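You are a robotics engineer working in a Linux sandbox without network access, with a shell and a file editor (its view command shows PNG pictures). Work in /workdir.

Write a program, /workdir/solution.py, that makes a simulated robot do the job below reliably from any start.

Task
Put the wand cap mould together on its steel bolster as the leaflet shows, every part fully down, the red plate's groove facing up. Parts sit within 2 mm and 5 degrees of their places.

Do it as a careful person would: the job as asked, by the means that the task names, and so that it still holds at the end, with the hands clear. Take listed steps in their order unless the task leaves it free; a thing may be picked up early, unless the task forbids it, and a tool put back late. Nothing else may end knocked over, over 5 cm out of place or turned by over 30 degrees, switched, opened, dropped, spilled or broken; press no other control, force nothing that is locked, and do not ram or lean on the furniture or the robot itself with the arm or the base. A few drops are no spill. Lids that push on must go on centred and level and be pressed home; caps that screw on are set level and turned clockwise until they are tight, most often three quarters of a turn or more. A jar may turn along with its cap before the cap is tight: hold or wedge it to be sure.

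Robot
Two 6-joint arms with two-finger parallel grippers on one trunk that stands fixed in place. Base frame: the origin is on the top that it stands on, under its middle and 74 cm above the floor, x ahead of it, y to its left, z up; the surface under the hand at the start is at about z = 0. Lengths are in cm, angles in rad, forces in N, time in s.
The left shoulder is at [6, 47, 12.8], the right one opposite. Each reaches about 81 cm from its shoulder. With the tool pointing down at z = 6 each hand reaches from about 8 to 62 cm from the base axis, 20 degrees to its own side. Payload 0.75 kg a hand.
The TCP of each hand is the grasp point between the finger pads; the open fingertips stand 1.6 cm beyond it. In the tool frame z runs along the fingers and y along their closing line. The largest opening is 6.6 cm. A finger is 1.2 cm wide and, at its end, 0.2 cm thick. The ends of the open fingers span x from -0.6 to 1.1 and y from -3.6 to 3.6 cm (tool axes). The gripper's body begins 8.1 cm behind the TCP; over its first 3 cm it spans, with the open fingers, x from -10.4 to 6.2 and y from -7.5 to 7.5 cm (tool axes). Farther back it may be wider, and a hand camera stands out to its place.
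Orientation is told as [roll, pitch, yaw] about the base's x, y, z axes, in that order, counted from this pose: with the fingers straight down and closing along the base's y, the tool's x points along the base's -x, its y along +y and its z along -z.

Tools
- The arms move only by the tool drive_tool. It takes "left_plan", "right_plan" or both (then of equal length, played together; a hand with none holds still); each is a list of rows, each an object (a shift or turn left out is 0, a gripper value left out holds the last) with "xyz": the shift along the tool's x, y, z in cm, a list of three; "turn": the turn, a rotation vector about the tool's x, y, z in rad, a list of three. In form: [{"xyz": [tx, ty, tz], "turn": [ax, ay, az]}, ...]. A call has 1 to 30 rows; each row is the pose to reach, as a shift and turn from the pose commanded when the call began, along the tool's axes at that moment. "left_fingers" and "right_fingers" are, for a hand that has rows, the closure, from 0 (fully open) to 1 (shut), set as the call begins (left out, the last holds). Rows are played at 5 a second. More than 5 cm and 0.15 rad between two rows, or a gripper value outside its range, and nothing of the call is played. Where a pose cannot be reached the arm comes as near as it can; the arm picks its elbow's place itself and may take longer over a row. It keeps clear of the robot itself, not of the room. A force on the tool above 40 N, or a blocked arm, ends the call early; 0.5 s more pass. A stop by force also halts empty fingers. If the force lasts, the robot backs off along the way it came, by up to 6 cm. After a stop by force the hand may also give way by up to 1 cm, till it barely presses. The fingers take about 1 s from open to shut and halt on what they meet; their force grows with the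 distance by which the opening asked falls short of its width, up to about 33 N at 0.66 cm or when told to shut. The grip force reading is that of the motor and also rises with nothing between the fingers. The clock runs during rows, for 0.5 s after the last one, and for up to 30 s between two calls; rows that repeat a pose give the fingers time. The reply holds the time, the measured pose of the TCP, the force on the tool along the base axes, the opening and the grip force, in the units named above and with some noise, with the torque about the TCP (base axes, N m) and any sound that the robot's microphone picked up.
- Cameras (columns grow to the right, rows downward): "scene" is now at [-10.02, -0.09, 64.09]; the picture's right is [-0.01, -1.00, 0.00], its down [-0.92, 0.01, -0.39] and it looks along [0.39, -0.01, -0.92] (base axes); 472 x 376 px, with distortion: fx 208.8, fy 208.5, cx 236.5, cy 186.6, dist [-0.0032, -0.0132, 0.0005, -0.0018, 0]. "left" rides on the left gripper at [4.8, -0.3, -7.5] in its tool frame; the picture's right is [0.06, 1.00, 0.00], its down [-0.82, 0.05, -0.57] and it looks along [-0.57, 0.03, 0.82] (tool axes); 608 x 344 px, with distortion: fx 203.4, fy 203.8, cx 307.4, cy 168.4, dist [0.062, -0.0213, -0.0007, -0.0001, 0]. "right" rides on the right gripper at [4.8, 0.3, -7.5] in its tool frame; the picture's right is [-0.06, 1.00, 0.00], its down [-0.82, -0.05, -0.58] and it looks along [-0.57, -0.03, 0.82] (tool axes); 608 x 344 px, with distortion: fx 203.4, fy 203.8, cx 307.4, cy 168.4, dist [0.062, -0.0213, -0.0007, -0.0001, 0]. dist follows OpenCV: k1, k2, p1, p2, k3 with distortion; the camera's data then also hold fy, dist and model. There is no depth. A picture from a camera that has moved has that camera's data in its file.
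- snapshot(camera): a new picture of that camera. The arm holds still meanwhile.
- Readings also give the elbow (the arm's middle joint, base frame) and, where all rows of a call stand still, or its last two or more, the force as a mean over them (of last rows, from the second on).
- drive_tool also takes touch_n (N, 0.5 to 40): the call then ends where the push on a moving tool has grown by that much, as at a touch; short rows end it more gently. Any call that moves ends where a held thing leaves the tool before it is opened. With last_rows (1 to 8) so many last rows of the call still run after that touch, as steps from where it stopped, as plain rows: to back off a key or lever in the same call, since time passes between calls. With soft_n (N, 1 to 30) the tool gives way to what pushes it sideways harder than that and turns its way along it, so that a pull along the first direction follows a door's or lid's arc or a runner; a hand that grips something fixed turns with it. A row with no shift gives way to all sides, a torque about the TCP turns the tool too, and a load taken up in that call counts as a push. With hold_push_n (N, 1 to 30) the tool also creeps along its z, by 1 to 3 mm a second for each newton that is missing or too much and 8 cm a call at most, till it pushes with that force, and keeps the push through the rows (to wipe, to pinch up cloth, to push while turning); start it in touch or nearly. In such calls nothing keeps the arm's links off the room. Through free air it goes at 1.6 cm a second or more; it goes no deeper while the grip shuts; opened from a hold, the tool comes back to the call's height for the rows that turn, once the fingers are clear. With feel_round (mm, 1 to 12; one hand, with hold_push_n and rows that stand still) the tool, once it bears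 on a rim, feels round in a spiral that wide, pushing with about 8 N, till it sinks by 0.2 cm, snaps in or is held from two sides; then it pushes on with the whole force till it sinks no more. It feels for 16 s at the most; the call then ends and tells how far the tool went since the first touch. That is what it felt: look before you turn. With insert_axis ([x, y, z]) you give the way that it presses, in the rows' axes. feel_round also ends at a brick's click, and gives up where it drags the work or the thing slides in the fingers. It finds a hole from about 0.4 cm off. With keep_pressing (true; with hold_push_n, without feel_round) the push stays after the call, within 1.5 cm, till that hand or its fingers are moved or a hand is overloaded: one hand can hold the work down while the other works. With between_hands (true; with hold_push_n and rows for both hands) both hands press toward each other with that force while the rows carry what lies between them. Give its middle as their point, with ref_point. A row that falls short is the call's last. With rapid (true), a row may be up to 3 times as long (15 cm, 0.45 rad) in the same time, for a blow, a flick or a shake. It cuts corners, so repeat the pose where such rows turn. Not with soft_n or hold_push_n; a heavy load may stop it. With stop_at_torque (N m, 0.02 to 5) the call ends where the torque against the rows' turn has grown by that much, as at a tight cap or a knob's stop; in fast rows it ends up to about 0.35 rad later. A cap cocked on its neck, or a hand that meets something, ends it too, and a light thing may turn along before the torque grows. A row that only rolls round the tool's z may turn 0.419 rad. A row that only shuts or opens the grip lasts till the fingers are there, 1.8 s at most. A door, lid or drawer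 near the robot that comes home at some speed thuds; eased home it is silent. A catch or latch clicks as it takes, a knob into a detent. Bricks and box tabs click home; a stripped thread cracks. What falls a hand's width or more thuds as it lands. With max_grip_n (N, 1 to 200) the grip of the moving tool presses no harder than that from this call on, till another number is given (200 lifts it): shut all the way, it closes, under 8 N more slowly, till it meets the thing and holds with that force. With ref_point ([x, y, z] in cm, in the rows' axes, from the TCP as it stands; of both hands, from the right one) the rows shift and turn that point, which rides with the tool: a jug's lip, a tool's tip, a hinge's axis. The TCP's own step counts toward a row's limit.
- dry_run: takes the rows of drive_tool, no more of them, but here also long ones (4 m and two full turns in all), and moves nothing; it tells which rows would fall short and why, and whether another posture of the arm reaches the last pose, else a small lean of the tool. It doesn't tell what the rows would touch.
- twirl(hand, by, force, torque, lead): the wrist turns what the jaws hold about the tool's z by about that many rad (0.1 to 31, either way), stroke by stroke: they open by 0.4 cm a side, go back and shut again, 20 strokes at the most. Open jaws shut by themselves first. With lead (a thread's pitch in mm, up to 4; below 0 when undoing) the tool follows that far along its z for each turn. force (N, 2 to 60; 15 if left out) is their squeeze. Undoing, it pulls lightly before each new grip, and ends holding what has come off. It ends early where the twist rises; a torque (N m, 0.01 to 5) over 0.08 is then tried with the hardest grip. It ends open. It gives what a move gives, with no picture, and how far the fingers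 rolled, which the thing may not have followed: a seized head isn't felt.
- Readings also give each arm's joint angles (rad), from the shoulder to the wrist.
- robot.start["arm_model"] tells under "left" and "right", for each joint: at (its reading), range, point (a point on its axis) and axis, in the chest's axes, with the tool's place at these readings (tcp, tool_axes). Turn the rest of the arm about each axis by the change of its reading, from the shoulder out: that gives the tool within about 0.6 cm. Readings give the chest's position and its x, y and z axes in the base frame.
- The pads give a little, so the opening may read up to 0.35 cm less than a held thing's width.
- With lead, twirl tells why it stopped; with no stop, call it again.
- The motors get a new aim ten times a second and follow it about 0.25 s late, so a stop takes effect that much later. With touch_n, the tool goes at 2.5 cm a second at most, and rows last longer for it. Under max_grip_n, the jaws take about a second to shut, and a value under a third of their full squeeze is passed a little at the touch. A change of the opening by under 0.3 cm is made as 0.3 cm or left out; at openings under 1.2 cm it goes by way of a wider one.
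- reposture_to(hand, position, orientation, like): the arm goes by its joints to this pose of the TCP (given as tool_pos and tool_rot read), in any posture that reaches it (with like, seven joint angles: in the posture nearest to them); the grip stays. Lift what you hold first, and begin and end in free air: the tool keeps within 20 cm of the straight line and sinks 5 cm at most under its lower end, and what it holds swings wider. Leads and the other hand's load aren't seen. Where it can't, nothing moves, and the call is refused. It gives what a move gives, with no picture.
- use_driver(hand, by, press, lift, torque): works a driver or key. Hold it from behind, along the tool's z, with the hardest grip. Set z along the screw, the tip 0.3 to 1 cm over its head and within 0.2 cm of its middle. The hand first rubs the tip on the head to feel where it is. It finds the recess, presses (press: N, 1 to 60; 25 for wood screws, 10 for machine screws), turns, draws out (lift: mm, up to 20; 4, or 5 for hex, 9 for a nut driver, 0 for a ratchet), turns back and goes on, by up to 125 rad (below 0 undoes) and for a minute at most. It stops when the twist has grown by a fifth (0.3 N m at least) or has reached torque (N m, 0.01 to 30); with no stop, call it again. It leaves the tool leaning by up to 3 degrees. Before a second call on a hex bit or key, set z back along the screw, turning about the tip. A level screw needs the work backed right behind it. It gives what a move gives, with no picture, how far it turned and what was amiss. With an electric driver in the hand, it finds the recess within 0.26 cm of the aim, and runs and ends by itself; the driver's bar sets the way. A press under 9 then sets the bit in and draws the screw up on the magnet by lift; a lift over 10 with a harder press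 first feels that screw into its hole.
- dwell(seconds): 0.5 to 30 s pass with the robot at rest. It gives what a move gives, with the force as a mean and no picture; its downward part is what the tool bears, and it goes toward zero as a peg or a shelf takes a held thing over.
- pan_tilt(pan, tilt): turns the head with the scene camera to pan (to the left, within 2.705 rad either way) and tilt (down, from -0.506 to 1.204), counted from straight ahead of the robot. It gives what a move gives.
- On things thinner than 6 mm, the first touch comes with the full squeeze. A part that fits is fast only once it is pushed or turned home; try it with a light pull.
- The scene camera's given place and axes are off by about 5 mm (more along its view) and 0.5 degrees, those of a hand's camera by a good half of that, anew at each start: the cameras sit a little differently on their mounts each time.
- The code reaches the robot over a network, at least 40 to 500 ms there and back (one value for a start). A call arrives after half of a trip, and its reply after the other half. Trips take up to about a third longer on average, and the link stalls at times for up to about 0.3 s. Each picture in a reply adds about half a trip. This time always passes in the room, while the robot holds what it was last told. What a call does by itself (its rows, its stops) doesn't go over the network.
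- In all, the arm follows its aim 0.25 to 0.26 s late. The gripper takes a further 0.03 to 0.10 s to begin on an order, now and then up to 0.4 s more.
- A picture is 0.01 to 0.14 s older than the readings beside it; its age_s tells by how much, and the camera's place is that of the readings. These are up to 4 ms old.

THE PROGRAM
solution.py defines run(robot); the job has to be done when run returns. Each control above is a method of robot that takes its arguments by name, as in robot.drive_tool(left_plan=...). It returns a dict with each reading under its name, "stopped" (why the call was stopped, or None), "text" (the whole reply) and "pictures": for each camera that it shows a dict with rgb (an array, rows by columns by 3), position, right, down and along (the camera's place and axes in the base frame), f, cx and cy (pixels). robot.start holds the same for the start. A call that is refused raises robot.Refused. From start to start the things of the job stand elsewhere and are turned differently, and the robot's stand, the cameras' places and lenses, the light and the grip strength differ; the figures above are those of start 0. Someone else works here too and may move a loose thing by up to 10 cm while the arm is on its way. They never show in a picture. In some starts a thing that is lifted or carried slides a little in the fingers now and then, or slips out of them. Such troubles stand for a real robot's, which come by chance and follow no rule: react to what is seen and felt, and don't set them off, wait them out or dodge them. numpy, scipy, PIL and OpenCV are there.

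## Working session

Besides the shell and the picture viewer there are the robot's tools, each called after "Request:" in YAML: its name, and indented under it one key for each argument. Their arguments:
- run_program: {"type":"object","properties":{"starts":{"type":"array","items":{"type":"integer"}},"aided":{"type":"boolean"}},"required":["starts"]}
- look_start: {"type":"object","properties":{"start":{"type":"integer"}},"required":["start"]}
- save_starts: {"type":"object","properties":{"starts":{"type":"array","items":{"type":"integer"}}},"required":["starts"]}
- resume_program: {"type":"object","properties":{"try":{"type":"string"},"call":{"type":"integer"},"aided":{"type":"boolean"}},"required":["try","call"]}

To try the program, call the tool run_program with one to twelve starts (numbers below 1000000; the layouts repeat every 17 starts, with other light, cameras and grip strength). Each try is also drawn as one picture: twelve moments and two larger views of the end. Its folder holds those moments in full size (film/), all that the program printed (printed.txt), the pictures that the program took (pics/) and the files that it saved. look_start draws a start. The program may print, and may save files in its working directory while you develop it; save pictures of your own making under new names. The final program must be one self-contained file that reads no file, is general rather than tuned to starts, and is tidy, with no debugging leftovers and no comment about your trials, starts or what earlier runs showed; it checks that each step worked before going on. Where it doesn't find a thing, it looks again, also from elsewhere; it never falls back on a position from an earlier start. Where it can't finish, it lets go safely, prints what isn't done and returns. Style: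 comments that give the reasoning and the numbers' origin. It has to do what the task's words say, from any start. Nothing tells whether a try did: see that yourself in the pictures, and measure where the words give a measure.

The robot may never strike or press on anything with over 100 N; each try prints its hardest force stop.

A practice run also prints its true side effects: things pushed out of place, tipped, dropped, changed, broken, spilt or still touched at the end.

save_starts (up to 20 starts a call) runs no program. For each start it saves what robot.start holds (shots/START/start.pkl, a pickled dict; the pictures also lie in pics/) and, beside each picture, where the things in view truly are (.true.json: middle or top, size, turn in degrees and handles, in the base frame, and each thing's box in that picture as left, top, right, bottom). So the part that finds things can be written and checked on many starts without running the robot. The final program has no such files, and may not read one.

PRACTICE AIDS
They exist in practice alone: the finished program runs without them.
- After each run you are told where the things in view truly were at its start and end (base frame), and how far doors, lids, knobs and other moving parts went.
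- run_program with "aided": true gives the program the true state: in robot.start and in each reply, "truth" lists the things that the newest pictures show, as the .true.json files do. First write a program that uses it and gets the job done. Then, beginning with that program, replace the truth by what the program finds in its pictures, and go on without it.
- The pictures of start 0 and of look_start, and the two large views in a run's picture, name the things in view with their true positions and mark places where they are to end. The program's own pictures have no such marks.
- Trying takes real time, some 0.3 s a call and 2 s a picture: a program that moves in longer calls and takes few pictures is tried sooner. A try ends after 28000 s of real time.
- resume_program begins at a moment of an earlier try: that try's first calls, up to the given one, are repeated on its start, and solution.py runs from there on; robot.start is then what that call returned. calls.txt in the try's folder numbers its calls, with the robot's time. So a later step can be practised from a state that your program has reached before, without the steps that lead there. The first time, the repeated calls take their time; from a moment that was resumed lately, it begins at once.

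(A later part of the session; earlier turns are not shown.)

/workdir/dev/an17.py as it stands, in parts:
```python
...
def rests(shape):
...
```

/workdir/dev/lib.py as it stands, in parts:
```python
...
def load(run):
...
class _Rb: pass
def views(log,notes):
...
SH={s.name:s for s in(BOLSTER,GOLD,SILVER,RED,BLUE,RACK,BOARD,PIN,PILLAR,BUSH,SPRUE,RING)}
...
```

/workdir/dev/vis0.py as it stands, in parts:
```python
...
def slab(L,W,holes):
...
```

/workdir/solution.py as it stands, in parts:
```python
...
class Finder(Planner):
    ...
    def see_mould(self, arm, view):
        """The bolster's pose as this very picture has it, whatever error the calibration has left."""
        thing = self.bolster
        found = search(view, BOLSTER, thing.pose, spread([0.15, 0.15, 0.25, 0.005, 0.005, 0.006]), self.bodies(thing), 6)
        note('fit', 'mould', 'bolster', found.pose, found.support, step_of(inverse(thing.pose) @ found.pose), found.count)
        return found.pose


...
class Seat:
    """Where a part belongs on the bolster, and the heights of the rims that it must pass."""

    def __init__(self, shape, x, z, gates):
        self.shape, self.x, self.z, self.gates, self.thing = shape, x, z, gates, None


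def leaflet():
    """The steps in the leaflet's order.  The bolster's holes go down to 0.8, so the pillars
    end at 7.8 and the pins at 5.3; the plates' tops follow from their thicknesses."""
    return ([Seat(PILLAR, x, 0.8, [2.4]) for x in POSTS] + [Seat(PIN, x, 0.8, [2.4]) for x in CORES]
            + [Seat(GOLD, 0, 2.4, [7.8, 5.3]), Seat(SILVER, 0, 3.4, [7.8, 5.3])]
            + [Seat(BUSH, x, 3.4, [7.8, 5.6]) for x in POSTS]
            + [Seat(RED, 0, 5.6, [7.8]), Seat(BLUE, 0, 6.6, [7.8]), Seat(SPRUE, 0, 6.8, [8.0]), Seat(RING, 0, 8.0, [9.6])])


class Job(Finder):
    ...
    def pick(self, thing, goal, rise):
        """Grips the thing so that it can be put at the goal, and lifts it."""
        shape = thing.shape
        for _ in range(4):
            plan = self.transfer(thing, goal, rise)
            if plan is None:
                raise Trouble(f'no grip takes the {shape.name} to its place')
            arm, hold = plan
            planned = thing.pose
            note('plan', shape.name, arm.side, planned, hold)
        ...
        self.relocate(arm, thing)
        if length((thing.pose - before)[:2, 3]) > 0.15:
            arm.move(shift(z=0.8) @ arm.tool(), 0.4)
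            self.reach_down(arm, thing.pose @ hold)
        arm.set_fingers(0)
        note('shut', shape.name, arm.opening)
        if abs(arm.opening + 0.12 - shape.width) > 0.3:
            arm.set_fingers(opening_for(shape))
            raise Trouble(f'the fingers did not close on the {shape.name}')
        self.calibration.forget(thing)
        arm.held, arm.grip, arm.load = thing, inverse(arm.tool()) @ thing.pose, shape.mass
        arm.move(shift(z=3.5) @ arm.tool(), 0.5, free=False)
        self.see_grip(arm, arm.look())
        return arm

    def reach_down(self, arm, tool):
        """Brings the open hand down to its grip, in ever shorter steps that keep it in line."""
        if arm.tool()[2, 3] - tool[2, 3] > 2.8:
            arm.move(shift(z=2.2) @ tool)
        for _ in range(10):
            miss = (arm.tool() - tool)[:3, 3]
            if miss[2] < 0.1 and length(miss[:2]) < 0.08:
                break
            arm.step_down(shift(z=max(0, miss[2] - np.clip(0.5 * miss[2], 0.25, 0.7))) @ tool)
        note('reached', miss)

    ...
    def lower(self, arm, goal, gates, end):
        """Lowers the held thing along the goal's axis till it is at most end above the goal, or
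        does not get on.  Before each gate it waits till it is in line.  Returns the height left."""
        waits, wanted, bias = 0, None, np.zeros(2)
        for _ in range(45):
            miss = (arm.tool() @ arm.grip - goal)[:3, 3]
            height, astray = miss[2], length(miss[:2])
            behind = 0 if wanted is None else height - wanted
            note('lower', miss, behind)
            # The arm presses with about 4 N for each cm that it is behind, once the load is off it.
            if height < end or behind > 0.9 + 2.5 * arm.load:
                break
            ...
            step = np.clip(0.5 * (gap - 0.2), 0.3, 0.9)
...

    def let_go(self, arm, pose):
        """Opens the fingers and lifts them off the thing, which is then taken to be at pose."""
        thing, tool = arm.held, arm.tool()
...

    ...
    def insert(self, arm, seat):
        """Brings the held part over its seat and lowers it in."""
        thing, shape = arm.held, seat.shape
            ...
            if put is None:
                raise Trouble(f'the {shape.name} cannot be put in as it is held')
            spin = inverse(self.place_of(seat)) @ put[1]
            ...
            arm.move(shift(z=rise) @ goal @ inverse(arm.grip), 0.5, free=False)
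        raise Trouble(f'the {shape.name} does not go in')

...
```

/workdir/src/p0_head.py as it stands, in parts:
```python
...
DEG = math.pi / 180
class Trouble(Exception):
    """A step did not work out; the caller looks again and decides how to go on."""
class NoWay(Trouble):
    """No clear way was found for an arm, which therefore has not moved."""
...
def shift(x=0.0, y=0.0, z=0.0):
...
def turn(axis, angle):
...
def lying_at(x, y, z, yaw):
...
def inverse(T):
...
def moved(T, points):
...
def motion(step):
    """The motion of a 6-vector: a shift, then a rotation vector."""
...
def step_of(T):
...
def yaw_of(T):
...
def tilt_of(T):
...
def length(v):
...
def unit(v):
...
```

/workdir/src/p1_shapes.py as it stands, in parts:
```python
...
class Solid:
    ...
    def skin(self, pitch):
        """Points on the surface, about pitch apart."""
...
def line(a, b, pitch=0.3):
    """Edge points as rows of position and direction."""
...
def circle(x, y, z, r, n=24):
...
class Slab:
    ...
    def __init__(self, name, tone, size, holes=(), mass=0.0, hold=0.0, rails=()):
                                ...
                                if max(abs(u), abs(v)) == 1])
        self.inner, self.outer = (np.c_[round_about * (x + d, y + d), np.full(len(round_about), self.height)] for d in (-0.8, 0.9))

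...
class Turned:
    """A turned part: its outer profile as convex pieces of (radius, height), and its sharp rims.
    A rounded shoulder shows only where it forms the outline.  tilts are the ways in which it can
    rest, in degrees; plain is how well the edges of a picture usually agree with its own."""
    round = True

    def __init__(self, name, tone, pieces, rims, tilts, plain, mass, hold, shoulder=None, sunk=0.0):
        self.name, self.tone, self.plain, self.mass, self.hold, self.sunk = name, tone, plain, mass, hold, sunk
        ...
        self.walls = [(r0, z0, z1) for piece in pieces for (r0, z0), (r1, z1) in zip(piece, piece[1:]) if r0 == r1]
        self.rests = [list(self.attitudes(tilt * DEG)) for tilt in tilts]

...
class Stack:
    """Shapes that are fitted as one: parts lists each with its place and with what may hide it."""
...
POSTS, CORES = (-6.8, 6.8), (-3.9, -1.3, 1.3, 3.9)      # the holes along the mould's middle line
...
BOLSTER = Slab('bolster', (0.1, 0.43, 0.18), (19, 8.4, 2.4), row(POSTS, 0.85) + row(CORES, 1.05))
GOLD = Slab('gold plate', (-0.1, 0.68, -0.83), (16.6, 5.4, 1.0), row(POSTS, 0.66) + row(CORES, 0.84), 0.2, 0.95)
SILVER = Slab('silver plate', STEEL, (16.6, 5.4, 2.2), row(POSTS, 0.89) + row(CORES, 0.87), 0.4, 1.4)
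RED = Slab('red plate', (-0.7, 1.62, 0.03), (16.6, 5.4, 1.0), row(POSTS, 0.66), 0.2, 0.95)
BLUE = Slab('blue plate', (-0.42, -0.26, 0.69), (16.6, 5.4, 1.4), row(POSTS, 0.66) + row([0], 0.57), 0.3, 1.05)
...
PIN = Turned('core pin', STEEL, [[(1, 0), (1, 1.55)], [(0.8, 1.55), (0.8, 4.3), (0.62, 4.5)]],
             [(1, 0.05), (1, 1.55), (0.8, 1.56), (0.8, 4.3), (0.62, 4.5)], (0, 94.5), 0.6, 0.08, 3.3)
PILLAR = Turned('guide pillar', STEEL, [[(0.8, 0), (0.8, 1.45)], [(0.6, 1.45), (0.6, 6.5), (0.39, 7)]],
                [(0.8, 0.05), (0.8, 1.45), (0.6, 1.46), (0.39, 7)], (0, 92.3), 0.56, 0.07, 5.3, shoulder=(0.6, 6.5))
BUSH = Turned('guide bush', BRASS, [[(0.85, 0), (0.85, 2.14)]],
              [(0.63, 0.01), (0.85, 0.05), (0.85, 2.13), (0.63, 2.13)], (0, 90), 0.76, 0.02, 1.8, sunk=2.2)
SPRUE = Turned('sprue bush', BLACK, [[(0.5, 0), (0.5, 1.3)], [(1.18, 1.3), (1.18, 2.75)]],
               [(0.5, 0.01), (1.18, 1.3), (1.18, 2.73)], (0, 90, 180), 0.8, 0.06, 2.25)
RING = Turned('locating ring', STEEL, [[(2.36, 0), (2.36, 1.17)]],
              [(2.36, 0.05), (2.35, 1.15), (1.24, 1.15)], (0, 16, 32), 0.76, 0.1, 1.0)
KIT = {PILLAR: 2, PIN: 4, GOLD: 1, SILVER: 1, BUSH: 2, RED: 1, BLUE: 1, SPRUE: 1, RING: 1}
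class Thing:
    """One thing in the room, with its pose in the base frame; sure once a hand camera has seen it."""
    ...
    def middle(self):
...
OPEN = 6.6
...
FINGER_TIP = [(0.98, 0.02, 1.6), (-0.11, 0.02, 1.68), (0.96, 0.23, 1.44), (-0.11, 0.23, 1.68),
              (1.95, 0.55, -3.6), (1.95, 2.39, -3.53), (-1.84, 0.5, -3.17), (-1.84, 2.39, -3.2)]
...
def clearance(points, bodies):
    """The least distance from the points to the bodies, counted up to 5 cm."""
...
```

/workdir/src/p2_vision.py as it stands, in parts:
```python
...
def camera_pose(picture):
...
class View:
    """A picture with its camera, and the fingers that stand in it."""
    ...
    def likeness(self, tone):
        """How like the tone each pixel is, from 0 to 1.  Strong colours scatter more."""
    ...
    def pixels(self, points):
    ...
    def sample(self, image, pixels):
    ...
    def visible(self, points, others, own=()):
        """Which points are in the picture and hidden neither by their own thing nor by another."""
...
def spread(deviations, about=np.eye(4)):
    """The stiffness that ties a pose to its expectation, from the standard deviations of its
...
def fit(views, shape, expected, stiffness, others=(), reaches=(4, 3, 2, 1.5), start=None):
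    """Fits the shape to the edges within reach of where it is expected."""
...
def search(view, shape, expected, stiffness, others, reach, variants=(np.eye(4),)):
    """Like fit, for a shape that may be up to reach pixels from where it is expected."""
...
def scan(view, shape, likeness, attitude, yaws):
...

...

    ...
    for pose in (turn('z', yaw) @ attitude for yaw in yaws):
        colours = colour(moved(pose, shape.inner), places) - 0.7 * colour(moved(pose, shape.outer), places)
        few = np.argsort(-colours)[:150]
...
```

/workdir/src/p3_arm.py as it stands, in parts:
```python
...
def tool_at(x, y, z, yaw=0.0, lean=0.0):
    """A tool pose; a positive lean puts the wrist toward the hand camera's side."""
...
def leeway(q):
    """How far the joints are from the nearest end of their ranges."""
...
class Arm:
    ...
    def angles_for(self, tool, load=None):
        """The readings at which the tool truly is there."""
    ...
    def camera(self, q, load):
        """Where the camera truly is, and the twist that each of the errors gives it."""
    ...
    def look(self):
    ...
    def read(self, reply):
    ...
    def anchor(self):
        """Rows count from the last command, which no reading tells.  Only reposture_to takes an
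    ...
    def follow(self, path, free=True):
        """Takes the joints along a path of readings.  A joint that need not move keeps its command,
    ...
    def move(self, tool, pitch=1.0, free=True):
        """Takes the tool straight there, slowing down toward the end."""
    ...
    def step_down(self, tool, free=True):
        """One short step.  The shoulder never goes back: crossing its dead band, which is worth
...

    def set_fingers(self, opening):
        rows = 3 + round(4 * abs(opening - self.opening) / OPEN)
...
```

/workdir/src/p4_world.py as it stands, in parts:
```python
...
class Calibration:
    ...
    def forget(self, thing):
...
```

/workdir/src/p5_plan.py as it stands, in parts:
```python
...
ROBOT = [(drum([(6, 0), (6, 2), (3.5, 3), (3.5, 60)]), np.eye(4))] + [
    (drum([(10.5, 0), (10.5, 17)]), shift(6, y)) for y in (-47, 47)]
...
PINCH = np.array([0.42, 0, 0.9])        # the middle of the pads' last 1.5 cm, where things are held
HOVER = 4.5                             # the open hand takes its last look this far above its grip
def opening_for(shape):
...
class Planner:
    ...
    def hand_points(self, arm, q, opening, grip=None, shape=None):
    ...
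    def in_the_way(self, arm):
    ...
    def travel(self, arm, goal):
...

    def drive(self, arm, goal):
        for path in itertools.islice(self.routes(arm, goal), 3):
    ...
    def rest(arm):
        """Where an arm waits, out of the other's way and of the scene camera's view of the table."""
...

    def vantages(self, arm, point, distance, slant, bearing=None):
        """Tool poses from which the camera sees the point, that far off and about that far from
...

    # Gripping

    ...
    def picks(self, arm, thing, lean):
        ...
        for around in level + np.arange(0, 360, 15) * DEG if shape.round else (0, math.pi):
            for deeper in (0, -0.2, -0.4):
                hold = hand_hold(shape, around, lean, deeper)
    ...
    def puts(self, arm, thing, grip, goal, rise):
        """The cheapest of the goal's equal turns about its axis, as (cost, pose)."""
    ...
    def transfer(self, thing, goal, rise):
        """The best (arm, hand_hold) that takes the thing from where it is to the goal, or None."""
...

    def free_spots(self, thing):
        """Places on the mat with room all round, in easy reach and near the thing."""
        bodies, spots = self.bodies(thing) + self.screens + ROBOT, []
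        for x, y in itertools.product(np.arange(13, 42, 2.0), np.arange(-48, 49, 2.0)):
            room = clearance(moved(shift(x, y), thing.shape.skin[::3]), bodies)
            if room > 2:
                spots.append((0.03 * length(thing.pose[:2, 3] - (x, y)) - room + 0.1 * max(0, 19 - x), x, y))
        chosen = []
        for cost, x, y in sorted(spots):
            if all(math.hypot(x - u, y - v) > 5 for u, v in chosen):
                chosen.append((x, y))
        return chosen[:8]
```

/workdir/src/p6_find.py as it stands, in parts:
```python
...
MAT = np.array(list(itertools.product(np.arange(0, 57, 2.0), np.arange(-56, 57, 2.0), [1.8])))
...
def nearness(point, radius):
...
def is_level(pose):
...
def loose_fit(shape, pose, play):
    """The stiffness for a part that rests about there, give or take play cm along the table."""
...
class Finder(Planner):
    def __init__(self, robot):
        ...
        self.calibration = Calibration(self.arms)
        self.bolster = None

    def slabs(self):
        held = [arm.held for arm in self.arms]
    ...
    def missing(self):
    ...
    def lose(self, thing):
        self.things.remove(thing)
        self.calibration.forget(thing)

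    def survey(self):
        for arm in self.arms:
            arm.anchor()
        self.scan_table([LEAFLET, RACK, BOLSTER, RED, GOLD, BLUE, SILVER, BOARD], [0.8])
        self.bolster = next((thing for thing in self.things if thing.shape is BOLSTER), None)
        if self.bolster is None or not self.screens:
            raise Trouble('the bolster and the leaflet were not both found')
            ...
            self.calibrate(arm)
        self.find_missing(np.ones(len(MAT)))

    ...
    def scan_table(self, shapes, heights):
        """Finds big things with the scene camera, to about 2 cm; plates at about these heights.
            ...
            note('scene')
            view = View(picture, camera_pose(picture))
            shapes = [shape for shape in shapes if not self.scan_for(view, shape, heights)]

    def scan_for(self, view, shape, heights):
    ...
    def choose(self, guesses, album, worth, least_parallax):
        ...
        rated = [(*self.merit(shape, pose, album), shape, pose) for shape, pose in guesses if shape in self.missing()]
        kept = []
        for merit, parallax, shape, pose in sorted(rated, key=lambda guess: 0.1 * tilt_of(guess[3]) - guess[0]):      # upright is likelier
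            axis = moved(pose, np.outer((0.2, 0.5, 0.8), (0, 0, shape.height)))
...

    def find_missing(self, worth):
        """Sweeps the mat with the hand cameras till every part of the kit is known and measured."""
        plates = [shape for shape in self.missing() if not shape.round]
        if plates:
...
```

```bash
cd /workdir && python - <<'E'
p='/workdir/src/p6_find.py'; s=open(p).read()
a=s.index("        kept = []\n"); b=s.index("    def find_missing")
s=s[:a]+'''        kept, claimed = [], []
        # Of rivals for one place the best one rules, and upright is likelier than lying.
        for merit, parallax, shape, pose in sorted(rated, key=lambda guess: 0.1 * tilt_of(guess[3]) - guess[0]):
            thing, axis = Thing(shape, pose), moved(pose, np.outer((0.2, 0.5, 0.8), (0, 0, shape.height)))
            known = [body for other in self.things if other.shape.round for body in other.bodies()]
            if merit < 0.55 or shape not in self.missing() or clearance(axis, known) < 0.3:
                continue
            note('guess', shape.name, pose, merit, parallax)
            kept.append((shape, pose))
            if merit > 0.7 and clearance(axis, claimed) > 0.3:
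                claimed += thing.bodies()
                if parallax < least_parallax:
                    np.maximum(worth, 8 * nearness(thing.middle(), 1.5), out=worth)
                elif merit > 0.78:
                    self.things.append(thing)
        return kept

'''+s[b:]
s=s.replace('''        self.bolster = None

    def slabs''','''        self.bolster, self.overview = None, None
        self.last_seen = None       # where a part was before it went missing

    def slabs''')
s=s.replace('''        self.things.remove(thing)
        self.calibration.forget(thing)
''','''        self.things.remove(thing)
        self.calibration.forget(thing)
        self.last_seen = thing.middle()
''')
s=s.replace('''            view = View(picture, camera_pose(picture))
            shapes = [shape for shape in shapes if not self.scan_for(view, shape, heights)]''','''            self.overview = View(picture, camera_pose(picture))
            shapes = [shape for shape in shapes if not self.scan_for(self.overview, shape, heights)]''')
s=s.replace("self.find_missing(np.ones(len(MAT)))","self.find_missing()")
s=s.replace('''    def find_missing(self, worth):
        """Sweeps the mat with the hand cameras till every part of the kit is known and measured."""
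''','''    def find_missing(self):
        """Sweeps the mat with the hand cameras till every part of the kit is known and measured,
        beginning where one went missing."""
        worth = np.ones(len(MAT)) + (0 if self.last_seen is None else 30 * nearness(self.last_seen, 7))
''')
s+='''
    def free_spots(self, thing):
        """Places on the bare mat with room all round, in easy reach and near the thing."""
        bodies, spots = self.bodies(thing) + self.screens + ROBOT, []
        bare = cv2.erode(self.overview.likeness((0, 0, 0)), np.ones((11, 11)))       # free of hoses too
        for x, y in itertools.product(np.arange(13, 42, 2.0), np.arange(-48, 49, 2.0)):
            points = moved(shift(x, y), thing.shape.skin[::3])
            room = clearance(points, bodies)
            if room > 2 and self.overview.sample(bare, self.overview.pixels(points * (1, 1, 0))[None]).min() > 0.2:
                spots.append((0.03 * length(thing.pose[:2, 3] - (x, y)) - room + 0.1 * max(0, 19 - x), x, y))
        chosen = []
        for cost, x, y in sorted(spots):
            if all(math.hypot(x - u, y - v) > 5 for u, v in chosen):
                chosen.append((x, y))
        return chosen[:8]

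    # Close looks

    def relocate(self, arm, thing):
        """Finds the thing again from close by; someone may have moved it meanwhile."""
        view, shape = arm.look(), thing.shape
        variants = [np.eye(4)] if shape is not RING else [
            turn(axis, angle * DEG) for axis, angle in (('x', 0), ('x', -8), ('x', 8), ('y', -8), ('y', 8))]
        found = search(view, shape, thing.pose, loose_fit(shape, thing.pose, 0.6), self.bodies(thing), 14, variants)
        merit = self.merit(shape, found.pose, [view], thing)[0] if shape.round else found.support - 0.15
        note('fit', 'pre', shape.name, found.pose, found.support, step_of(inverse(thing.pose) @ found.pose), merit)
        if merit < 0.55:        # from so near, a part scores over 0.7 and an empty place under 0.3
            self.lose(thing)
            raise Trouble(f'the {shape.name} is not where it was')
        self.calibration.forget(thing)
        thing.pose = found.pose
        return view

    def see_grip(self, arm, view):
        """Measures how the held thing sits in the fingers, where it may have slid or swung."""
        shape = arm.held.shape
        if not arm.holds():
            raise Trouble(f'the {shape.name} has slipped out of the fingers')
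        pinch, expected = inverse(arm.grip) @ shift(*PINCH), arm.tool() @ arm.grip
        found = search(view, shape, expected, spread([0.15, 0.06, 0.15, 0.01, 0.03, 0.01], pinch), (), 5)
        if found.support < 0.8:
            swings = [pinch @ shift(z=z) @ turn('y', angle * DEG) @ inverse(pinch) for angle in range(-24, 25, 6) for z in (0, 0.5)]
            slid = search(view, shape, expected, spread([0.5, 0.06, 0.5, 0.01, 0.25, 0.01], pinch), (), 18, swings)
            found = slid if slid.support > found.support + 0.1 else found
        note('fit', 'grip', shape.name, found.pose, found.support, step_of(inverse(expected @ pinch) @ found.pose @ pinch))
        arm.grip = inverse(arm.tool()) @ found.pose
        view.fingers += [(solid, found.pose) for solid in shape.solids]
'''
open(p,'w').write(s)
p='/workdir/src/p5_plan.py'; s=open(p).read()
s=s[:s.index("\n    def free_spots")]
s=s.replace("for deeper in (0, -0.2, -0.4):","for deeper in (0, -0.2, -0.4, -0.55):")
open(p,'w').write(s)
p='/workdir/src/p3_arm.py'; s=open(p).read()
s=s.replace('''    def set_fingers(self, opening):''','''    def holds(self):
        """The pads give, so the opening reads up to 0.35 cm less than the held thing's width."""
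        return self.held is not None and self.opening > self.held.shape.width - 0.45

    def set_fingers(self, opening):''')
open(p,'w').write(s)
E
cat > src/p7_job.py <<'E'


# ----------------------------------------------------------------------------------------------
# The job
# ----------------------------------------------------------------------------------------------

TRIES = 8       # for each step of the leaflet


class Seat:
    """Where a part belongs on the bolster, and the heights of the rims that it must pass."""

    def __init__(self, shape, x, z, gates):
        self.shape, self.place, self.thing = shape, shift(x, 0, z), None
        self.gates = [gate - z for gate in gates]
        self.rise = self.gates[0] + 1.8         # the part takes its last look from this far above


def leaflet():
    """The steps in the leaflet's order.  The bolster's holes go down to 0.8, so the pillars
    end at 7.8 and the pins at 5.3; the plates' tops follow from their thicknesses."""
    return ([Seat(PILLAR, x, 0.8, [2.4]) for x in POSTS] + [Seat(PIN, x, 0.8, [2.4]) for x in CORES]
            + [Seat(GOLD, 0, 2.4, [7.8, 5.3]), Seat(SILVER, 0, 3.4, [7.8, 5.3])]
            + [Seat(BUSH, x, 3.4, [7.8, 5.6]) for x in POSTS]
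            + [Seat(RED, 0, 5.6, [7.8]), Seat(BLUE, 0, 6.6, [7.8]), Seat(SPRUE, 0, 6.7, [8.0]), Seat(RING, 0, 8.0, [9.5])])


def shows_groove(view, pose):
    """Whether the red plate's top has the runner, a dark line along its middle."""
    def brightness(y):
        points = moved(pose, line((-3.5, y, RED.height), (3.5, y, RED.height))[:, :3])
        return view.sample(view.log, view.pixels(points[view.visible(points, ())])[None])[0, :, 0].mean()

    return min(brightness(y) for y in np.arange(-0.3, 0.31, 0.05)) < min(brightness(-0.8), brightness(0.8)) - 0.08


class Job(Finder):
    def __init__(self, robot):
        super().__init__(robot)
        self.seats = leaflet()

    def place_of(self, seat):
        return self.bolster.pose @ seat.place

    def filled(self):
        return [seat for seat in self.seats if seat.thing]

    # Watching the mould

    def see_mould(self, view, *but):
        """The bolster's pose as this very picture has it, whatever error the calibration has left.
        The parts that are in place are fitted with it, since they hide more and more of it."""
        stack = Stack([(BOLSTER, np.eye(4))] + [(seat.shape, seat.place) for seat in self.filled()])
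        others, expected = self.bodies(self.bolster, *(seat.thing for seat in self.filled()), *but), self.bolster.pose
        found = search(view, stack, expected, spread([0.15, 0.15, 0.25, 0.005, 0.005, 0.006]), others, 8)
        if found.support < 0.7:
            turns = [turn('z', angle * DEG) for angle in range(-12, 13, 3)]
            wide = search(view, stack, expected, spread([2, 2, 0.25, 0.005, 0.005, 0.1]), others, 45, turns)
            found = wide if wide.support > found.support + 0.1 else found
        miss = step_of(inverse(expected) @ found.pose)
        note('fit', 'mould', 'bolster', found.pose, found.support, miss, found.count)
        if found.count < 60:
            return expected
        if found.support < 0.5:
            self.bolster.sure = False
            raise Trouble('the mould is not where it was')
        if length(miss[:2]) > 0.6 or abs(miss[5]) > 2 * DEG:
            self.move_mould(found.pose)
        return found.pose

    def move_mould(self, pose):
        self.bolster.pose = lying_at(*pose[:2, 3], 0, yaw_of(pose))
        self.calibration.forget(self.bolster)
        for seat in self.filled():
            self.calibration.forget(seat.thing)
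            seat.thing.pose = self.place_of(seat)

    def find_mould(self):
        """Finds the mould again with the scene camera, by its topmost slab."""
        shape, place = ([(BOLSTER, np.eye(4))] + [(seat.shape, seat.place) for seat in self.filled() if not seat.shape.round])[-1]
        mould, known = [self.bolster] + [seat.thing for seat in self.filled()], self.things
        self.park()
        self.things = [thing for thing in known if thing not in mould]
        self.scan_table([shape], [place[2, 3]])
        found, self.things = [thing for thing in self.things if thing not in known], known
        if not found:
            raise Trouble('the mould was not found again')
        # It looks the same when turned by half a turn, but is not likely to have turned so far.
        self.move_mould(max((found[0].pose @ turn('z', angle) for angle in (0, math.pi)), key=lambda T: T[:3, 0] @ self.bolster.pose[:3, 0]))
        self.bolster.sure = True

    def see_seat(self, view, seat, thing):
        """How the part sits at its seat, as its pose there; None if it is not to be seen."""
        shape, mould = seat.shape, self.see_mould(view, thing)
        goal = mould @ seat.place
        # A bush sinks flush into its plate, which must not be taken to hide its rim.
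        others = [(solid, shift(z=-0.2) @ mould @ inverse(self.bolster.pose) @ pose) for solid, pose in self.bodies(thing)]
        leans = [np.eye(4)] + [turn(axis, angle * DEG) for axis in ('xy' if shape is RING else 'y' * (not shape.round))
                               for angle in ((-12, 12) if shape.round else (-4, 4))]
        fits = [fit([view], shape, goal, spread([0.1, 0.1, 2, 0.05, 0.05, 0.02]), others, start=goal @ shift(z=z) @ lean)
                for z in np.arange(0, seat.gates[0] + 0.7, 0.35) for lean in leans]
        found = max(fits, key=lambda f: f.support * min(1, f.count / 30))
        face = moved(found.pose, shape.face)
        face = face[view.visible(face, others)]
        colour = view.sample(view.likeness(shape.tone), view.pixels(face)[None]).mean() if len(face) else 0
        note('fit', 'seat', shape.name, found.pose, found.support, step_of(inverse(goal) @ found.pose), colour)
        return inverse(goal) @ found.pose if found.support > 0.5 and found.count > 20 and colour > 0.03 else None

    def inspect(self, arm, seat, thing):
        """Looks at the seat from up to three sides.  Fills it if the part is fully down; else the
        part is noted as standing proud, or as missing."""
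        top, proud = moved(self.place_of(seat), (0, 0, seat.shape.height)), None
        across = self.bolster.pose[:2, 1] * -np.sign(self.bolster.pose[0, 1])
        for bearing in across, -across, across[::-1] * (1, -1):
            self.travel(arm, self.vantage(arm, top, 14 if seat.shape.round else 17, 35 * DEG, bearing))
            sits = self.see_seat(arm.look(), seat, thing)
            # A single picture tells the height to 2 mm; a part that is caught stands much higher.
            if sits is not None and length(sits[:2, 3]) < 0.3 and abs(sits[2, 3]) < 0.3 and tilt_of(sits) < 4 * DEG:
                seat.thing, thing.pose = thing, self.place_of(seat)
                return
            proud = sits if sits is not None and sits[2, 3] > 0 else proud
        if proud is None:
            self.lose(thing)
            raise Trouble(f'the {seat.shape.name} is not in its place')
        thing.pose = self.place_of(seat) @ proud
        raise Trouble(f'the {seat.shape.name} is not fully down')

    # Picking up

    def pick(self, thing, goal, rise):
        """Grips the thing so that it can be put at the goal, and lifts it."""
        shape = thing.shape
        for _ in range(4):
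            plan = self.transfer(thing, goal, rise)
            if plan is None:
                raise Trouble(f'no grip takes the {shape.name} where it has to go')
            arm, hold = plan
            planned = thing.pose
            note('plan', shape.name, arm.side, planned, hold)
            self.travel(arm, shift(z=HOVER) @ planned @ hold)
            view = self.relocate(arm, thing)
            if length(step_of(inverse(planned) @ thing.pose) * (1, 1, 1, 8, 8, 8 * (not shape.round))) < 0.7:
                break
        if shape is RED and not shows_groove(view, thing.pose):
            raise Trouble('the red plate shows no groove on top')
        arm.set_fingers(opening_for(shape))
        self.reach_down(arm, thing.pose @ hold)
        before = thing.middle()
        self.relocate(arm, thing)
        if length((thing.middle() - before)[:2]) > 0.15:
            arm.move(shift(z=0.8) @ arm.tool(), 0.4)
            self.reach_down(arm, thing.pose @ hold)
        arm.set_fingers(0)
        note('shut', shape.name, arm.opening)
        if abs(arm.opening + 0.1 - shape.width) > 0.3:
            arm.set_fingers(opening_for(shape))
            raise Trouble(f'the fingers did not close on the {shape.name}')
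        arm.held, arm.grip, arm.load = thing, inverse(arm.tool()) @ thing.pose, shape.mass
        arm.move(shift(z=3.5) @ arm.tool(), 0.5, free=False)
        self.see_grip(arm, arm.look())
        return arm

    def reach_down(self, arm, tool):
        """Brings the open hand down to its grip, in ever shorter steps that keep it in line."""
        if arm.tool()[2, 3] - tool[2, 3] > 2.8:
            arm.move(shift(z=2.2) @ tool)
        for _ in range(10):
            miss = (arm.tool() - tool)[:3, 3]
            if miss[2] < 0.1 and length(miss[:2]) < 0.08:
                break
            arm.step_down(shift(z=max(0, miss[2] - np.clip(0.5 * miss[2], 0.25, 0.7))) @ tool)
        note('reached', miss)

    # Putting down

    def lower(self, arm, goal, gates, end):
        """Lowers the held thing along the goal's axis till it is at most end above the goal, or
        does not get on.  Before each gate it waits till it is in line.  Returns the height left."""
        waits, stalls, wanted, before, bias = 0, 0, None, math.inf, np.zeros(2)
        for _ in range(45):
            miss = (arm.tool() @ arm.grip - goal)[:3, 3]
            height, astray = miss[2], length(miss[:2])
            behind = 0 if wanted is None else height - wanted
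            stalls, before = (stalls + 1) * (behind > 0.2 and height > before - 0.05), height
            note('lower', miss, behind)
            # The arm presses with about 4 N for each cm that it is behind, once the load is off it.
            if height < end or behind > 0.9 + 2.5 * arm.load:
                break
            gap = min([height - gate for gate in gates if height > gate - 0.4], default=height - end + 0.5)
            step = np.clip(0.5 * (gap - 0.2), 0.3, 0.9)
            if 0.05 < gap < 0.55 and astray > 0.08 and waits < 4:
                step, waits = 0.04, waits + 1
            free = height - step > max(gates) - 0.1 and stalls < 2
            if not free:
                bias = np.clip(bias - 0.4 * miss[:2], -0.25, 0.25)
            wanted = height - step if free or wanted is None else min(height, wanted) - step
            arm.step_down(shift(*bias, wanted) @ goal @ inverse(arm.grip), free)
        return height

    def let_go(self, arm, pose):
        """Opens the fingers and lifts them off the thing, which is then taken to be at pose."""
        thing, tool = arm.held, arm.tool()
        arm.held, arm.grip, arm.load, thing.pose = None, None, 0.0, pose
        arm.follow([arm.q + (0, 0.001, 0, 0, 0, 0)], free=False)        # takes the push off
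        arm.set_fingers(min(OPEN, thing.shape.width + 0.9))
        self.lift_clear(arm, tool)

    def lift_clear(self, arm, tool):
        """Lifts the hand straight up from the given pose, with what it holds, above all that stands
        near it.  Only there does an empty hand open wide."""
        low = moved(tool, PINCH) if arm.held is None else (tool @ arm.grip)[:3, 3]
        bodies = [moved(pose, solid.corners) for solid, pose in self.bodies()]
        top = max([P[:, 2].max() for P in bodies if length(P.mean(0)[:2] - low[:2]) < 8], default=0)
        if low[2] < top + 2.5:
            arm.move(shift(z=max(3.0, top + 2.5 - low[2])) @ tool, 0.6, free=arm.held is None)
        if arm.held is None and arm.opening < OPEN - 0.1:
            arm.set_fingers(OPEN)

    def insert(self, arm, seat):
        """Brings the held part over its seat and lowers it in."""
        shape, gates, rise = seat.shape, seat.gates, seat.rise
        for offset in [(0, 0), (0, 0), (0.13, 0), (-0.13, 0), (0, 0.13), (0, -0.13)]:
            put = self.puts(arm, arm.held, arm.grip, self.place_of(seat), rise)
            if put is None:
                raise Trouble(f'the {shape.name} cannot be put in as it is held')
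            spin = inverse(self.place_of(seat)) @ put[1]
            # A plate hides the whole mould from the camera unless it is held to one side.
            aside = np.zeros(3) if shape.round else self.bolster.pose[:3, 1] * -8 * np.sign(self.bolster.pose[0, 1]) + (0, 0, 0.7)
            self.travel(arm, shift(*aside) @ shift(z=rise) @ put[1] @ inverse(arm.grip))
            view = arm.look()
            self.see_grip(arm, view)
            goal = shift(*offset) @ self.see_mould(view) @ seat.place @ spin
            # After a long way, or a swing in the fingers, the part is set right and measured again.
            for _ in range(3):
                miss = step_of(inverse(shift(z=rise) @ goal) @ arm.tool() @ arm.grip)
                if length(miss[:2]) < 0.6 and length(miss[3:]) < 3 * DEG:
                    break
                self.travel(arm, shift(z=rise) @ goal @ inverse(arm.grip))
                self.see_grip(arm, arm.look())
            tips = moved(goal @ inverse(arm.grip), FINGER_TIP[:2])[:, 2].min()
            end = max(0.1, goal[2, 3] + shape.sunk + 0.3 - tips)
            height = self.lower(arm, goal, gates, end)
            note('lowered', shape.name, height, end, gates)
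            if height < max(gates[-1] - 0.55, end + 0.2):
                return self.let_go(arm, goal)
            arm.look()
            arm.move(shift(z=rise) @ goal @ inverse(arm.grip), 0.5, free=False)
        raise Trouble(f'the {shape.name} does not go in')

    def set_down(self, arm, goal):
        put = self.puts(arm, arm.held, arm.grip, goal, HOVER)
        if put is None:
            raise Trouble(f'the {arm.held.shape.name} cannot be set down as it is held')
        self.travel(arm, shift(z=HOVER) @ put[1] @ inverse(arm.grip))
        self.see_grip(arm, arm.look())
        self.lower(arm, put[1], [0.0], -0.3)
        self.let_go(arm, put[1])

    def rests_for(self, thing):
        """Poses in which the thing can be left on the mat: upright first, then lying."""
        shape, spots = thing.shape, self.free_spots(thing)
        yield from (shift(x, y) for x, y in spots)
        if shape.round and shape is not RING:
            for (x, y), (attitude, foot) in itertools.product(spots[:4], shape.rests[1][::len(shape.rests[1]) // 8]):
                yield shift(x, y) @ attitude

    def set_aside(self, arm):
        """Puts the held thing on a free place of the mat."""
        for goal in self.rests_for(arm.held):
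            if self.puts(arm, arm.held, arm.grip, goal, HOVER):
                return self.set_down(arm, goal)
        raise Trouble(f'there is no place to put the {arm.held.shape.name} down')

    def make_handy(self, thing):
        """Moves a part that cannot go straight to its seat: onto its foot if a grip allows that,
        else to a place where it lies so that one does."""
        for goal in self.rests_for(thing):
            if not self.transfer(thing, goal, HOVER):
                continue
            before, thing.pose = thing.pose, goal
            helps = is_level(goal) or self.transfer(thing, shift(*goal[:2, 3]), HOVER)
            thing.pose = before
            if helps:
                return self.set_down(self.pick(thing, goal, HOVER), goal)
        raise Trouble(f'the {thing.shape.name} cannot be gripped as it lies')

    # The steps

    def fetch(self, seat):
        """Picks up a part for the seat, and returns the arm that holds it."""
        def loose():
            return [thing for thing in self.things if thing.shape is seat.shape and thing not in [s.thing for s in self.seats]]

        if self.last_seen is not None or not loose():
            self.find_missing()
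            self.last_seen = None
        if not loose():
            raise Trouble(f'no {seat.shape.name} is to be found')
        thing = min(loose(), key=lambda t: length((t.pose - self.place_of(seat))[:2, 3]))
        for _ in range(2):
            if tilt_of(thing.pose) > 50 * DEG or not self.transfer(thing, self.place_of(seat), seat.rise):
                self.make_handy(thing)
        return self.pick(thing, self.place_of(seat), seat.rise)

    def recover(self, seat, again):
        """Frees the hands after a trouble.  A part that has left the fingers over the mould may
        have fallen into its seat; one that keeps failing is put down, to be gripped anew."""
        for arm in self.arms:
            thing = arm.held
            if thing:
                arm.set_fingers(0)
            if thing and not arm.holds():
                self.let_go(arm, arm.tool() @ arm.grip)
            else:
                self.lift_clear(arm, arm.tool())
            arm.anchor()
            if arm.held and (again or not self.bolster.sure or arm.held.shape is not seat.shape):
                self.set_aside(arm)
            elif thing and not arm.held:
                if length((thing.pose - self.place_of(seat))[:2, 3]) < 3:
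                    thing.pose = self.place_of(seat)
                    return self.inspect(arm, seat, thing)
                self.lose(thing)
        if not self.bolster.sure:
            self.find_mould()

    def mount(self, seat):
        """Does one step of the leaflet, and says whether it is done."""
        was_holding = False
        for attempt in range(TRIES):
            try:
                if attempt:
                    holding = any(arm.held for arm in self.arms)
                    again, was_holding = was_holding and holding, holding and not was_holding
                    self.recover(seat, again)
                if not seat.thing:
                    arm = next((arm for arm in self.arms if arm.held), None) or self.fetch(seat)
                    thing = arm.held
                    self.insert(arm, seat)
                    self.inspect(arm, seat, thing)
                return True
            except (Trouble, self.robot.Refused) as trouble:
                note('trouble', str(trouble))
                print(f'{seat.shape.name}: {trouble}')
        return False

    def finish(self):
        """Leaves nothing in the hands, and takes them clear of the table."""
        for arm in self.arms:
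            if arm.held:
                self.lift_clear(arm, arm.tool())
                try:
                    self.set_aside(arm)
                except Trouble:
                    pose = arm.tool() @ arm.grip
                    self.lower(arm, shift(z=-pose[2, 3]) @ pose, [0.0], -0.3)
                    self.let_go(arm, arm.tool() @ arm.grip)
        self.park()

    def run(self):
        try:
            self.survey()
            all(self.mount(seat) for seat in self.seats)
            self.finish()
        except (Trouble, self.robot.Refused) as trouble:
            print(f'Stopped: {trouble}')
        undone = [seat.shape.name for seat in self.seats if not seat.thing]
        print('Not done: ' + ', '.join(undone) if undone else 'The mould is assembled.')


def run(robot):
    Job(robot).run()
E
python - <<'E'
p='/workdir/src/p5_plan.py'; s=open(p).read()
s=s.replace('''    def drive(self, arm, goal):''','''    def park(self):
        for arm in self.arms:
            if self.in_the_way(arm):
                self.drive(arm, self.rest(arm))

    def drive(self, arm, goal):''')
a=s.index("    def vantages("); b=s.index("    # Gripping")
s=s[:a]+'''    def vantage(self, arm, point, distance, slant, bearing):
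        """A tool pose from which the camera sees the point, that far off and about that far from
        straight above.  bearing is the wanted way from the point to the camera."""
        options = []
        # The fingers cover the sides of the picture's lower half.
        rays = unit(np.array([(0, 0, 1), (0, -0.42, 1), (-0.55, -0.45, 1), (0.55, -0.45, 1)])) @ arm.mount[:3, :3].T
        for yaw, lean, ray in itertools.product(np.arange(-180, 180, 20) * DEG, np.array([-30, -18, -5, 10, 25]) * DEG, rays):
            tool = tool_at(0, 0, 0, yaw, lean)
            way = tool[:3, :3] @ ray
            tool[:3, 3] = point - distance * way - tool[:3, :3] @ arm.mount[:3, 3]
            q = arm.angles_for(tool)
            if leeway(q) > 0.03:
                cost = 6 * abs(math.acos(-way[2]) - slant) + 1.5 * unit(way[:2]) @ bearing
                options.append((cost + 0.6 * np.abs(q - arm.q).max() + 2 * max(0, 0.9 - q[2]), tool, q))
        for cost, tool, q in sorted(options, key=lambda option: option[0]):
            points = self.hand_points(arm, q, arm.opening)
            if points[:, 2].min() > 5.5 and clearance(points, self.bodies() + self.screens + ROBOT) > 1.6:
                return tool
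        raise NoWay(f'the {arm.side} hand has no place to look from')

'''+s[b:]
open(p,'w').write(s)
p='/workdir/src/p6_find.py'; s=open(p).read()
s=s.replace('''        for arm in self.arms:
            if self.in_the_way(arm):
                self.drive(arm, self.rest(arm))
        shapes = list(shapes)
''','''        self.park()
''')
open(p,'w').write(s)
p='/workdir/src/p1_shapes.py'; s=open(p).read()
s=s.replace("        self.inner, self.outer = (np.c_","        self.face, self.outer = (np.c_")
s=s.replace('''        self.rests = [''','''        self.face = circle(0, 0, self.height, face, 12)[:, :3]
        self.rests = [''')
s=s.replace("pieces, rims, tilts, plain,","pieces, rims, face, tilts, plain,")
s=s.replace("A rounded shoulder shows only where it forms the outline.  tilts are the ways in which it can\n    rest, in degrees; plain is how well the edges of a picture usually agree with its own.","A rounded shoulder shows only where it forms the outline.  face is a radius at which its top\n    shows its tone; tilts are the ways in which it can rest, in degrees; plain is how well the\n    edges of a picture usually agree with its own.")
s=s.replace("], (0, 94.5)","], 0.35, (0, 94.5)").replace("], (0, 92.3)","], 0.2, (0, 92.3)").replace("], (0, 90), 0.76","], 0.74, (0, 90), 0.76").replace("], (0, 90, 180)","], 0.85, (0, 90, 180)").replace("], (0, 16, 32)","], 1.8, (0, 16, 32)")
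open(p,'w').write(s)
p='/workdir/src/p2_vision.py'; s=open(p).read()
s=s.replace("shape.inner","shape.face")
open(p,'w').write(s)
E
cat > dev/an31.py <<'E'
# see_mould / see_seat / groove on the recorded aided job
exec(open('/workdir/dev/ds.py').read())
def note(*a):
    if a[0]=='fit' and a[1] in('mould','seat'): last[a[1]]=a
last={}
f6=lambda x:str(np.r_[x[:3],x[3:]/DEG].round(2))
for run in sys.argv[1:]:
    log,notes=load(run); V=views(log,notes); rb=_Rb(); rb.start=log[0][2]; J=Job(rb); k=0; held=None
    for n in notes:
        if n[1]!='fit': continue
        v=V[max(i for i in V if i<=n[0])]
        if n[2]=='pre' and n[3]=='red runner plate' or n[2]=='pre' and n[3]=='red plate': print('groove',shows_groove(v,n[4]),shows_groove(v,n[4]@shift(y=1.4)))
        if n[2]=='grip': v.fingers+=[(s,n[4]) for s in SH[n[3]].solids]
        if n[2]=='mould':
            B=n[4]@inverse(motion(n[6])); J.bolster=Thing(BOLSTER,B); J.things=[J.bolster]+[s.thing for s in J.filled()]
            for s in J.filled(): s.thing.pose=J.place_of(s)
            seat=J.seats[k]; isseat=len(v.fingers)==4
            try:
                if not isseat: J.see_mould(v); a=last['mould']; print(run[-2:],n[0],seat.shape.name,'mould %.2f n%d'%(a[4],a[6]),f6(a[5]),'old %.2f'%n[5],f6(n[6]))
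                else:
                    t=Thing(seat.shape,J.place_of(seat)); t0=time.time(); r=J.see_seat(v,seat,t); a=last['seat']; m=last['mould']
                    print('      seat',r is not None,'%.2f col %.2f'%(a[4],a[6]),f6(a[5]),'mould %.2f n%d'%(m[4],m[6]),'%.1fs'%(time.time()-t0),end=' '); seat.thing=t; k+=1
                    if k<14: J.things.append(t); r=J.see_seat(v,J.seats[k],None); a=last['seat']; print('| next(empty)',r is not None,'%.2f col %.2f z %.1f'%(a[4],a[6],a[5][2]))
            except Trouble as e: print(e)
E
OMP_NUM_THREADS=1 python dev/an31.py 015_start1 015_start10
```

```text
t1 105 guide pillar mould 1.00 n119 [-0.04  0.06  0.06 -0.11 -0.17  0.07] old 1.00 [-0.04  0.05  0.06 -0.04 -0.12  0.07]
      seat True 0.86 col 0.31 [-0.02 -0.01  0.22 -0.96  1.28 -0.  ] mould 0.92 n255 0.2s | next(empty) False 0.42 col 0.00 z 0.1
t1 145 guide pillar mould 0.96 n124 [ 0.01  0.02 -0.07 -0.03 -0.07 -0.05] old 1.00 [-0.    0.01 -0.06 -0.01 -0.08 -0.01]
      seat True 0.82 col 0.76 [-0.04 -0.07  0.09 -1.33  0.3  -0.  ] mould 0.88 n133 0.2s | next(empty) False 0.00 col 0.00 z 0.0
t1 188 core pin mould 0.87 n206 [ 0.07  0.04 -0.04 -0.22  0.08  0.  ] old 1.00 [ 0.07  0.05 -0.06  0.01 -0.01  0.05]
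      seat True 0.84 col 0.60 [ 0.01 -0.05 -0.24  0.84  0.73  0.  ] mould 0.78 n266 0.2s | next(empty) False 0.31 col 0.61 z 0.1
t1 226 core pin mould 0.82 n238 [ 0.02  0.1  -0.02 -0.37 -0.13 -0.  ] old 1.00 [ 0.04  0.11 -0.01 -0.01 -0.07 -0.03]
      seat True 0.75 col 0.97 [ 0.01  0.   -0.07 -1.22  0.39 -0.  ] mould 0.84 n264 0.2s | next(empty) False 0.39 col 0.62 z 0.1
t1 262 core pin mould 0.80 n240 [ 0.    0.06  0.   -0.51 -0.18 -0.01] old 1.00 [-0.    0.06 -0.01 -0.01 -0.11  0.01]
      seat True 0.85 col 0.68 [-0.   -0.05 -0.17  0.8  -0.3   0.  ] mould 0.84 n192 0.2s | next(empty) False 0.23 col 0.61 z 0.1
t1 301 core pin mould 0.80 n232 [ 0.01  0.06  0.   -0.44 -0.15 -0.07] old 1.00 [ 0.    0.06 -0.02 -0.01 -0.06 -0.03]
      seat True 0.87 col 0.36 [-0.03 -0.01 -0.09  0.43 -0.35  0.  ] mould 0.84 n218 0.2s | next(empty) False 0.51 col 0.00 z 1.1
t1 341 gold plate mould 0.69 n183 [ 0.04  0.04 -0.02 -0.12 -0.07 -0.08] old 1.00 [-0.    0.01  0.02  0.   -0.    0.01]
      seat True 0.99 col 0.50 [ 0.1   0.06  0.07  0.78 -0.25 -0.1 ] mould 0.75 n323 1.0s | next(empty) False 0.32 col 0.10 z 4.9
t1 388 silver plate mould 0.68 n215 [ 0.04  0.01 -0.08 -0.06  0.09 -0.14] old 1.00 [ 0.02 -0.01 -0.05 -0.    0.03 -0.09]
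the mould is not where it was
t1 440 silver plate mould 0.64 n380 [-0.02  0.08  0.06 -0.01 -0.09  0.06] old 1.00 [-0.02  0.08  0.02 -0.03 -0.06  0.  ]
      seat True 0.83 col 0.94 [-0.01  0.   -0.07  0.75 -0.43 -0.77] mould 0.64 n291 1.2s | next(empty) True 0.62 col 0.23 z 0.4
t1 482 guide bush mould 0.68 n269 [ 0.05  0.09  0.02  0.56 -0.02 -0.13] old 1.00 [ 0.03  0.08 -0.   -0.   -0.07 -0.05]
      seat False 0.00 col 0.00 [0. 0. 0. 0. 0. 0.] mould 0.73 n259 0.1s | next(empty) True 0.82 col 0.52 z 0.2
groove True False
groove True False
t1 530 guide bush mould 0.89 n85 [ 0.08  0.03 -0.06 -0.04  0.06 -0.04] old 0.00 [0. 0. 0. 0. 0. 0.]
      seat False 0.00 col 0.00 [0. 0. 0. 0. 0. 0.] mould 0.58 n204 0.4s | next(empty) True 1.00 col 0.42 z -0.2
the mould is not where it was
      seat False 1.00 col 0.00 [ 0.04 -0.03  1.03  0.55  0.72 -0.42] mould 0.59 n292 0.9s | next(empty) True 1.00 col 0.70 z -0.2
the mould is not where it was
      seat True 0.88 col 0.42 [-0.09 -0.07 -0.23 -1.74  0.33 -0.25] mould 0.58 n260 0.8s | next(empty) True 0.91 col 0.14 z -0.3
t1 653 sprue bush mould 0.99 n149 [ 0.01  0.05 -0.04 -0.69 -0.01 -0.13] old 0.45 [ 0.01 -0.4  -0.09  0.04 -0.01 -0.03]
      seat False 0.45 col 0.08 [ 0.   -0.    0.   -0.44  1.24  0.  ] mould 0.61 n296 0.7s | next(empty) True 0.69 col 0.69 z 0.5
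10 103 guide pillar mould 0.99 n69 [-0.01  0.05 -0.   -0.05 -0.05  0.07] old 1.00 [-0.01  0.04 -0.02 -0.    0.01  0.08]
10 134 guide pillar mould 0.96 n113 [-0.01  0.06 -0.01 -0.03 -0.05  0.1 ] old 1.00 [-0.02  0.04 -0.04 -0.   -0.01 -0.01]
10 155 guide pillar mould 0.97 n88 [-0.03  0.05 -0.02 -0.09 -0.06  0.01] old 1.00 [-0.03  0.04 -0.04 -0.01 -0.   -0.03]
      seat True 0.91 col 0.34 [-0.02 -0.03  0.29 -1.39  1.08  0.  ] mould 0.91 n238 0.2s | next(empty) False 0.36 col 0.00 z 0.2
10 190 guide pillar mould 0.97 n123 [-0.04  0.03 -0.06 -0.05 -0.04 -0.05] old 1.00 [-0.04  0.02 -0.06 -0.01 -0.05 -0.02]
      seat True 0.95 col 0.71 [-0.03 -0.01  0.13 -1.21  0.21 -0.  ] mould 0.90 n132 0.2s | next(empty) False 0.00 col 0.00 z 0.0
10 227 core pin mould 0.86 n281 [ 0.02  0.08 -0.06 -0.17 -0.02 -0.06] old 0.99 [ 0.02  0.08 -0.07  0.03 -0.01 -0.06]
      seat True 0.73 col 0.97 [ 0.04  0.02 -0.11 -1.16 -1.   -0.  ] mould 0.92 n164 0.2s | next(empty) False 0.34 col 0.79 z 0.2
10 269 core pin mould 0.85 n265 [-0.03  0.06  0.   -0.28 -0.22  0.09] old 1.00 [ 0.01  0.05 -0.05 -0.04 -0.02  0.01]
      seat True 0.97 col 0.29 [-0.   -0.03 -0.14  0.37 -0.29  0.  ] mould 0.88 n173 0.2s | next(empty) False 0.24 col 0.60 z 0.2
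10 309 core pin mould 0.81 n266 [-0.02  0.05 -0.   -0.34 -0.16  0.04] old 1.00 [-0.    0.04 -0.04 -0.02 -0.04 -0.06]
10 324 core pin mould 0.82 n258 [-0.03  0.1  -0.04 -0.35 -0.11  0.14] old 1.00 [-0.01  0.09 -0.07 -0.01 -0.02 -0.09]
      seat True 0.96 col 0.29 [-0.02 -0.01 -0.14  0.65 -0.37  0.  ] mould 0.89 n177 0.2s | next(empty) False 0.25 col 0.61 z 0.3
10 359 core pin mould 0.86 n238 [-0.05  0.05 -0.01 -0.42 -0.14 -0.05] old 1.00 [-0.03  0.04 -0.04 -0.   -0.02 -0.05]
      seat True 0.93 col 0.29 [-0.01 -0.03 -0.16  0.98 -0.44  0.  ] mould 0.87 n214 0.2s | next(empty) False 0.53 col 0.00 z 0.9
10 397 gold plate mould 0.73 n231 [-0.    0.01 -0.03 -0.26  0.07  0.03] old 1.00 [ 0.02  0.01 -0.03  0.    0.01 -0.03]
      seat True 1.00 col 0.45 [ 0.08  0.05  0.1   0.97  0.29 -0.07] mould 0.82 n344 1.0s | next(empty) False 0.23 col 0.24 z 2.1
10 443 silver plate mould 0.81 n186 [ 0.04 -0.02 -0.04 -0.04  0.05 -0.  ] old 1.00 [-0.   -0.02 -0.03  0.    0.02 -0.04]
      seat True 0.90 col 0.64 [ 0.11 -0.02  0.03 -0.17  0.42 -0.29] mould 0.55 n432 1.1s | next(empty) False 0.00 col 0.00 z 0.0
10 495 guide bush mould 0.83 n144 [0.09 0.06 0.13 0.09 0.11 0.17] old 1.00 [ 0.01  0.04 -0.   -0.01  0.01  0.04]
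      seat True 0.71 col 0.12 [-0.   -0.03  0.34  0.37 -0.7  -0.  ] mould 0.75 n404 0.3s | next(empty) False 0.76 col 0.00 z 0.1
10 546 guide bush mould 0.74 n297 [ 0.06  0.09 -0.04  0.03  0.01 -0.1 ] old 1.00 [ 0.01  0.09 -0.04 -0.01 -0.04 -0.08]
      seat True 0.74 col 0.33 [ 0.09  0.01  0.21  0.28  3.26 -0.  ] mould 0.61 n285 0.7s | next(empty) False 1.00 col 0.00 z -0.9
groove True False
groove True False
10 591 red plate mould 0.77 n77 [ 0.15 -0.01  0.01  0.03  0.02  0.01] old 0.00 [0. 0. 0. 0. 0. 0.]
      seat True 1.00 col 0.41 [ 0.09 -0.03  0.06  0.67  0.27 -0.08] mould 0.71 n243 0.6s | next(empty) False 0.27 col 0.00 z -0.1
10 628 blue plate mould 0.92 n51 [ 0.08 -0.1  -0.07  0.04 -0.01  0.05] old 0.00 [0. 0. 0. 0. 0. 0.]
      seat True 0.94 col 0.47 [ 0.09 -0.06 -0.3  -0.57 -0.04  0.07] mould 0.81 n241 0.5s | next(empty) False 0.20 col 0.00 z 0.9
10 670 sprue bush mould 0.98 n197 [ 0.12  0.11 -0.11  0.01  0.27  0.17] old 1.00 [ 0.05  0.08 -0.03 -0.01 -0.01  0.02]
      seat True 0.95 col 0.51 [-0.05 -0.03 -0.1  -0.17  1.52  0.  ] mould 0.91 n275 0.3s | next(empty) False 0.28 col 0.00 z 0.1
10 707 locating ring mould 0.90 n163 [ 0.14  0.09  0.02 -0.05  0.19  0.24] old 1.00 [ 0.04  0.08 -0.02 -0.01 -0.01  0.06]
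      seat True 0.82 col 0.66 [-0.04  0.07 -0.04 -0.23  1.12 -0.01] mould 0.87 n360 0.7s 
```

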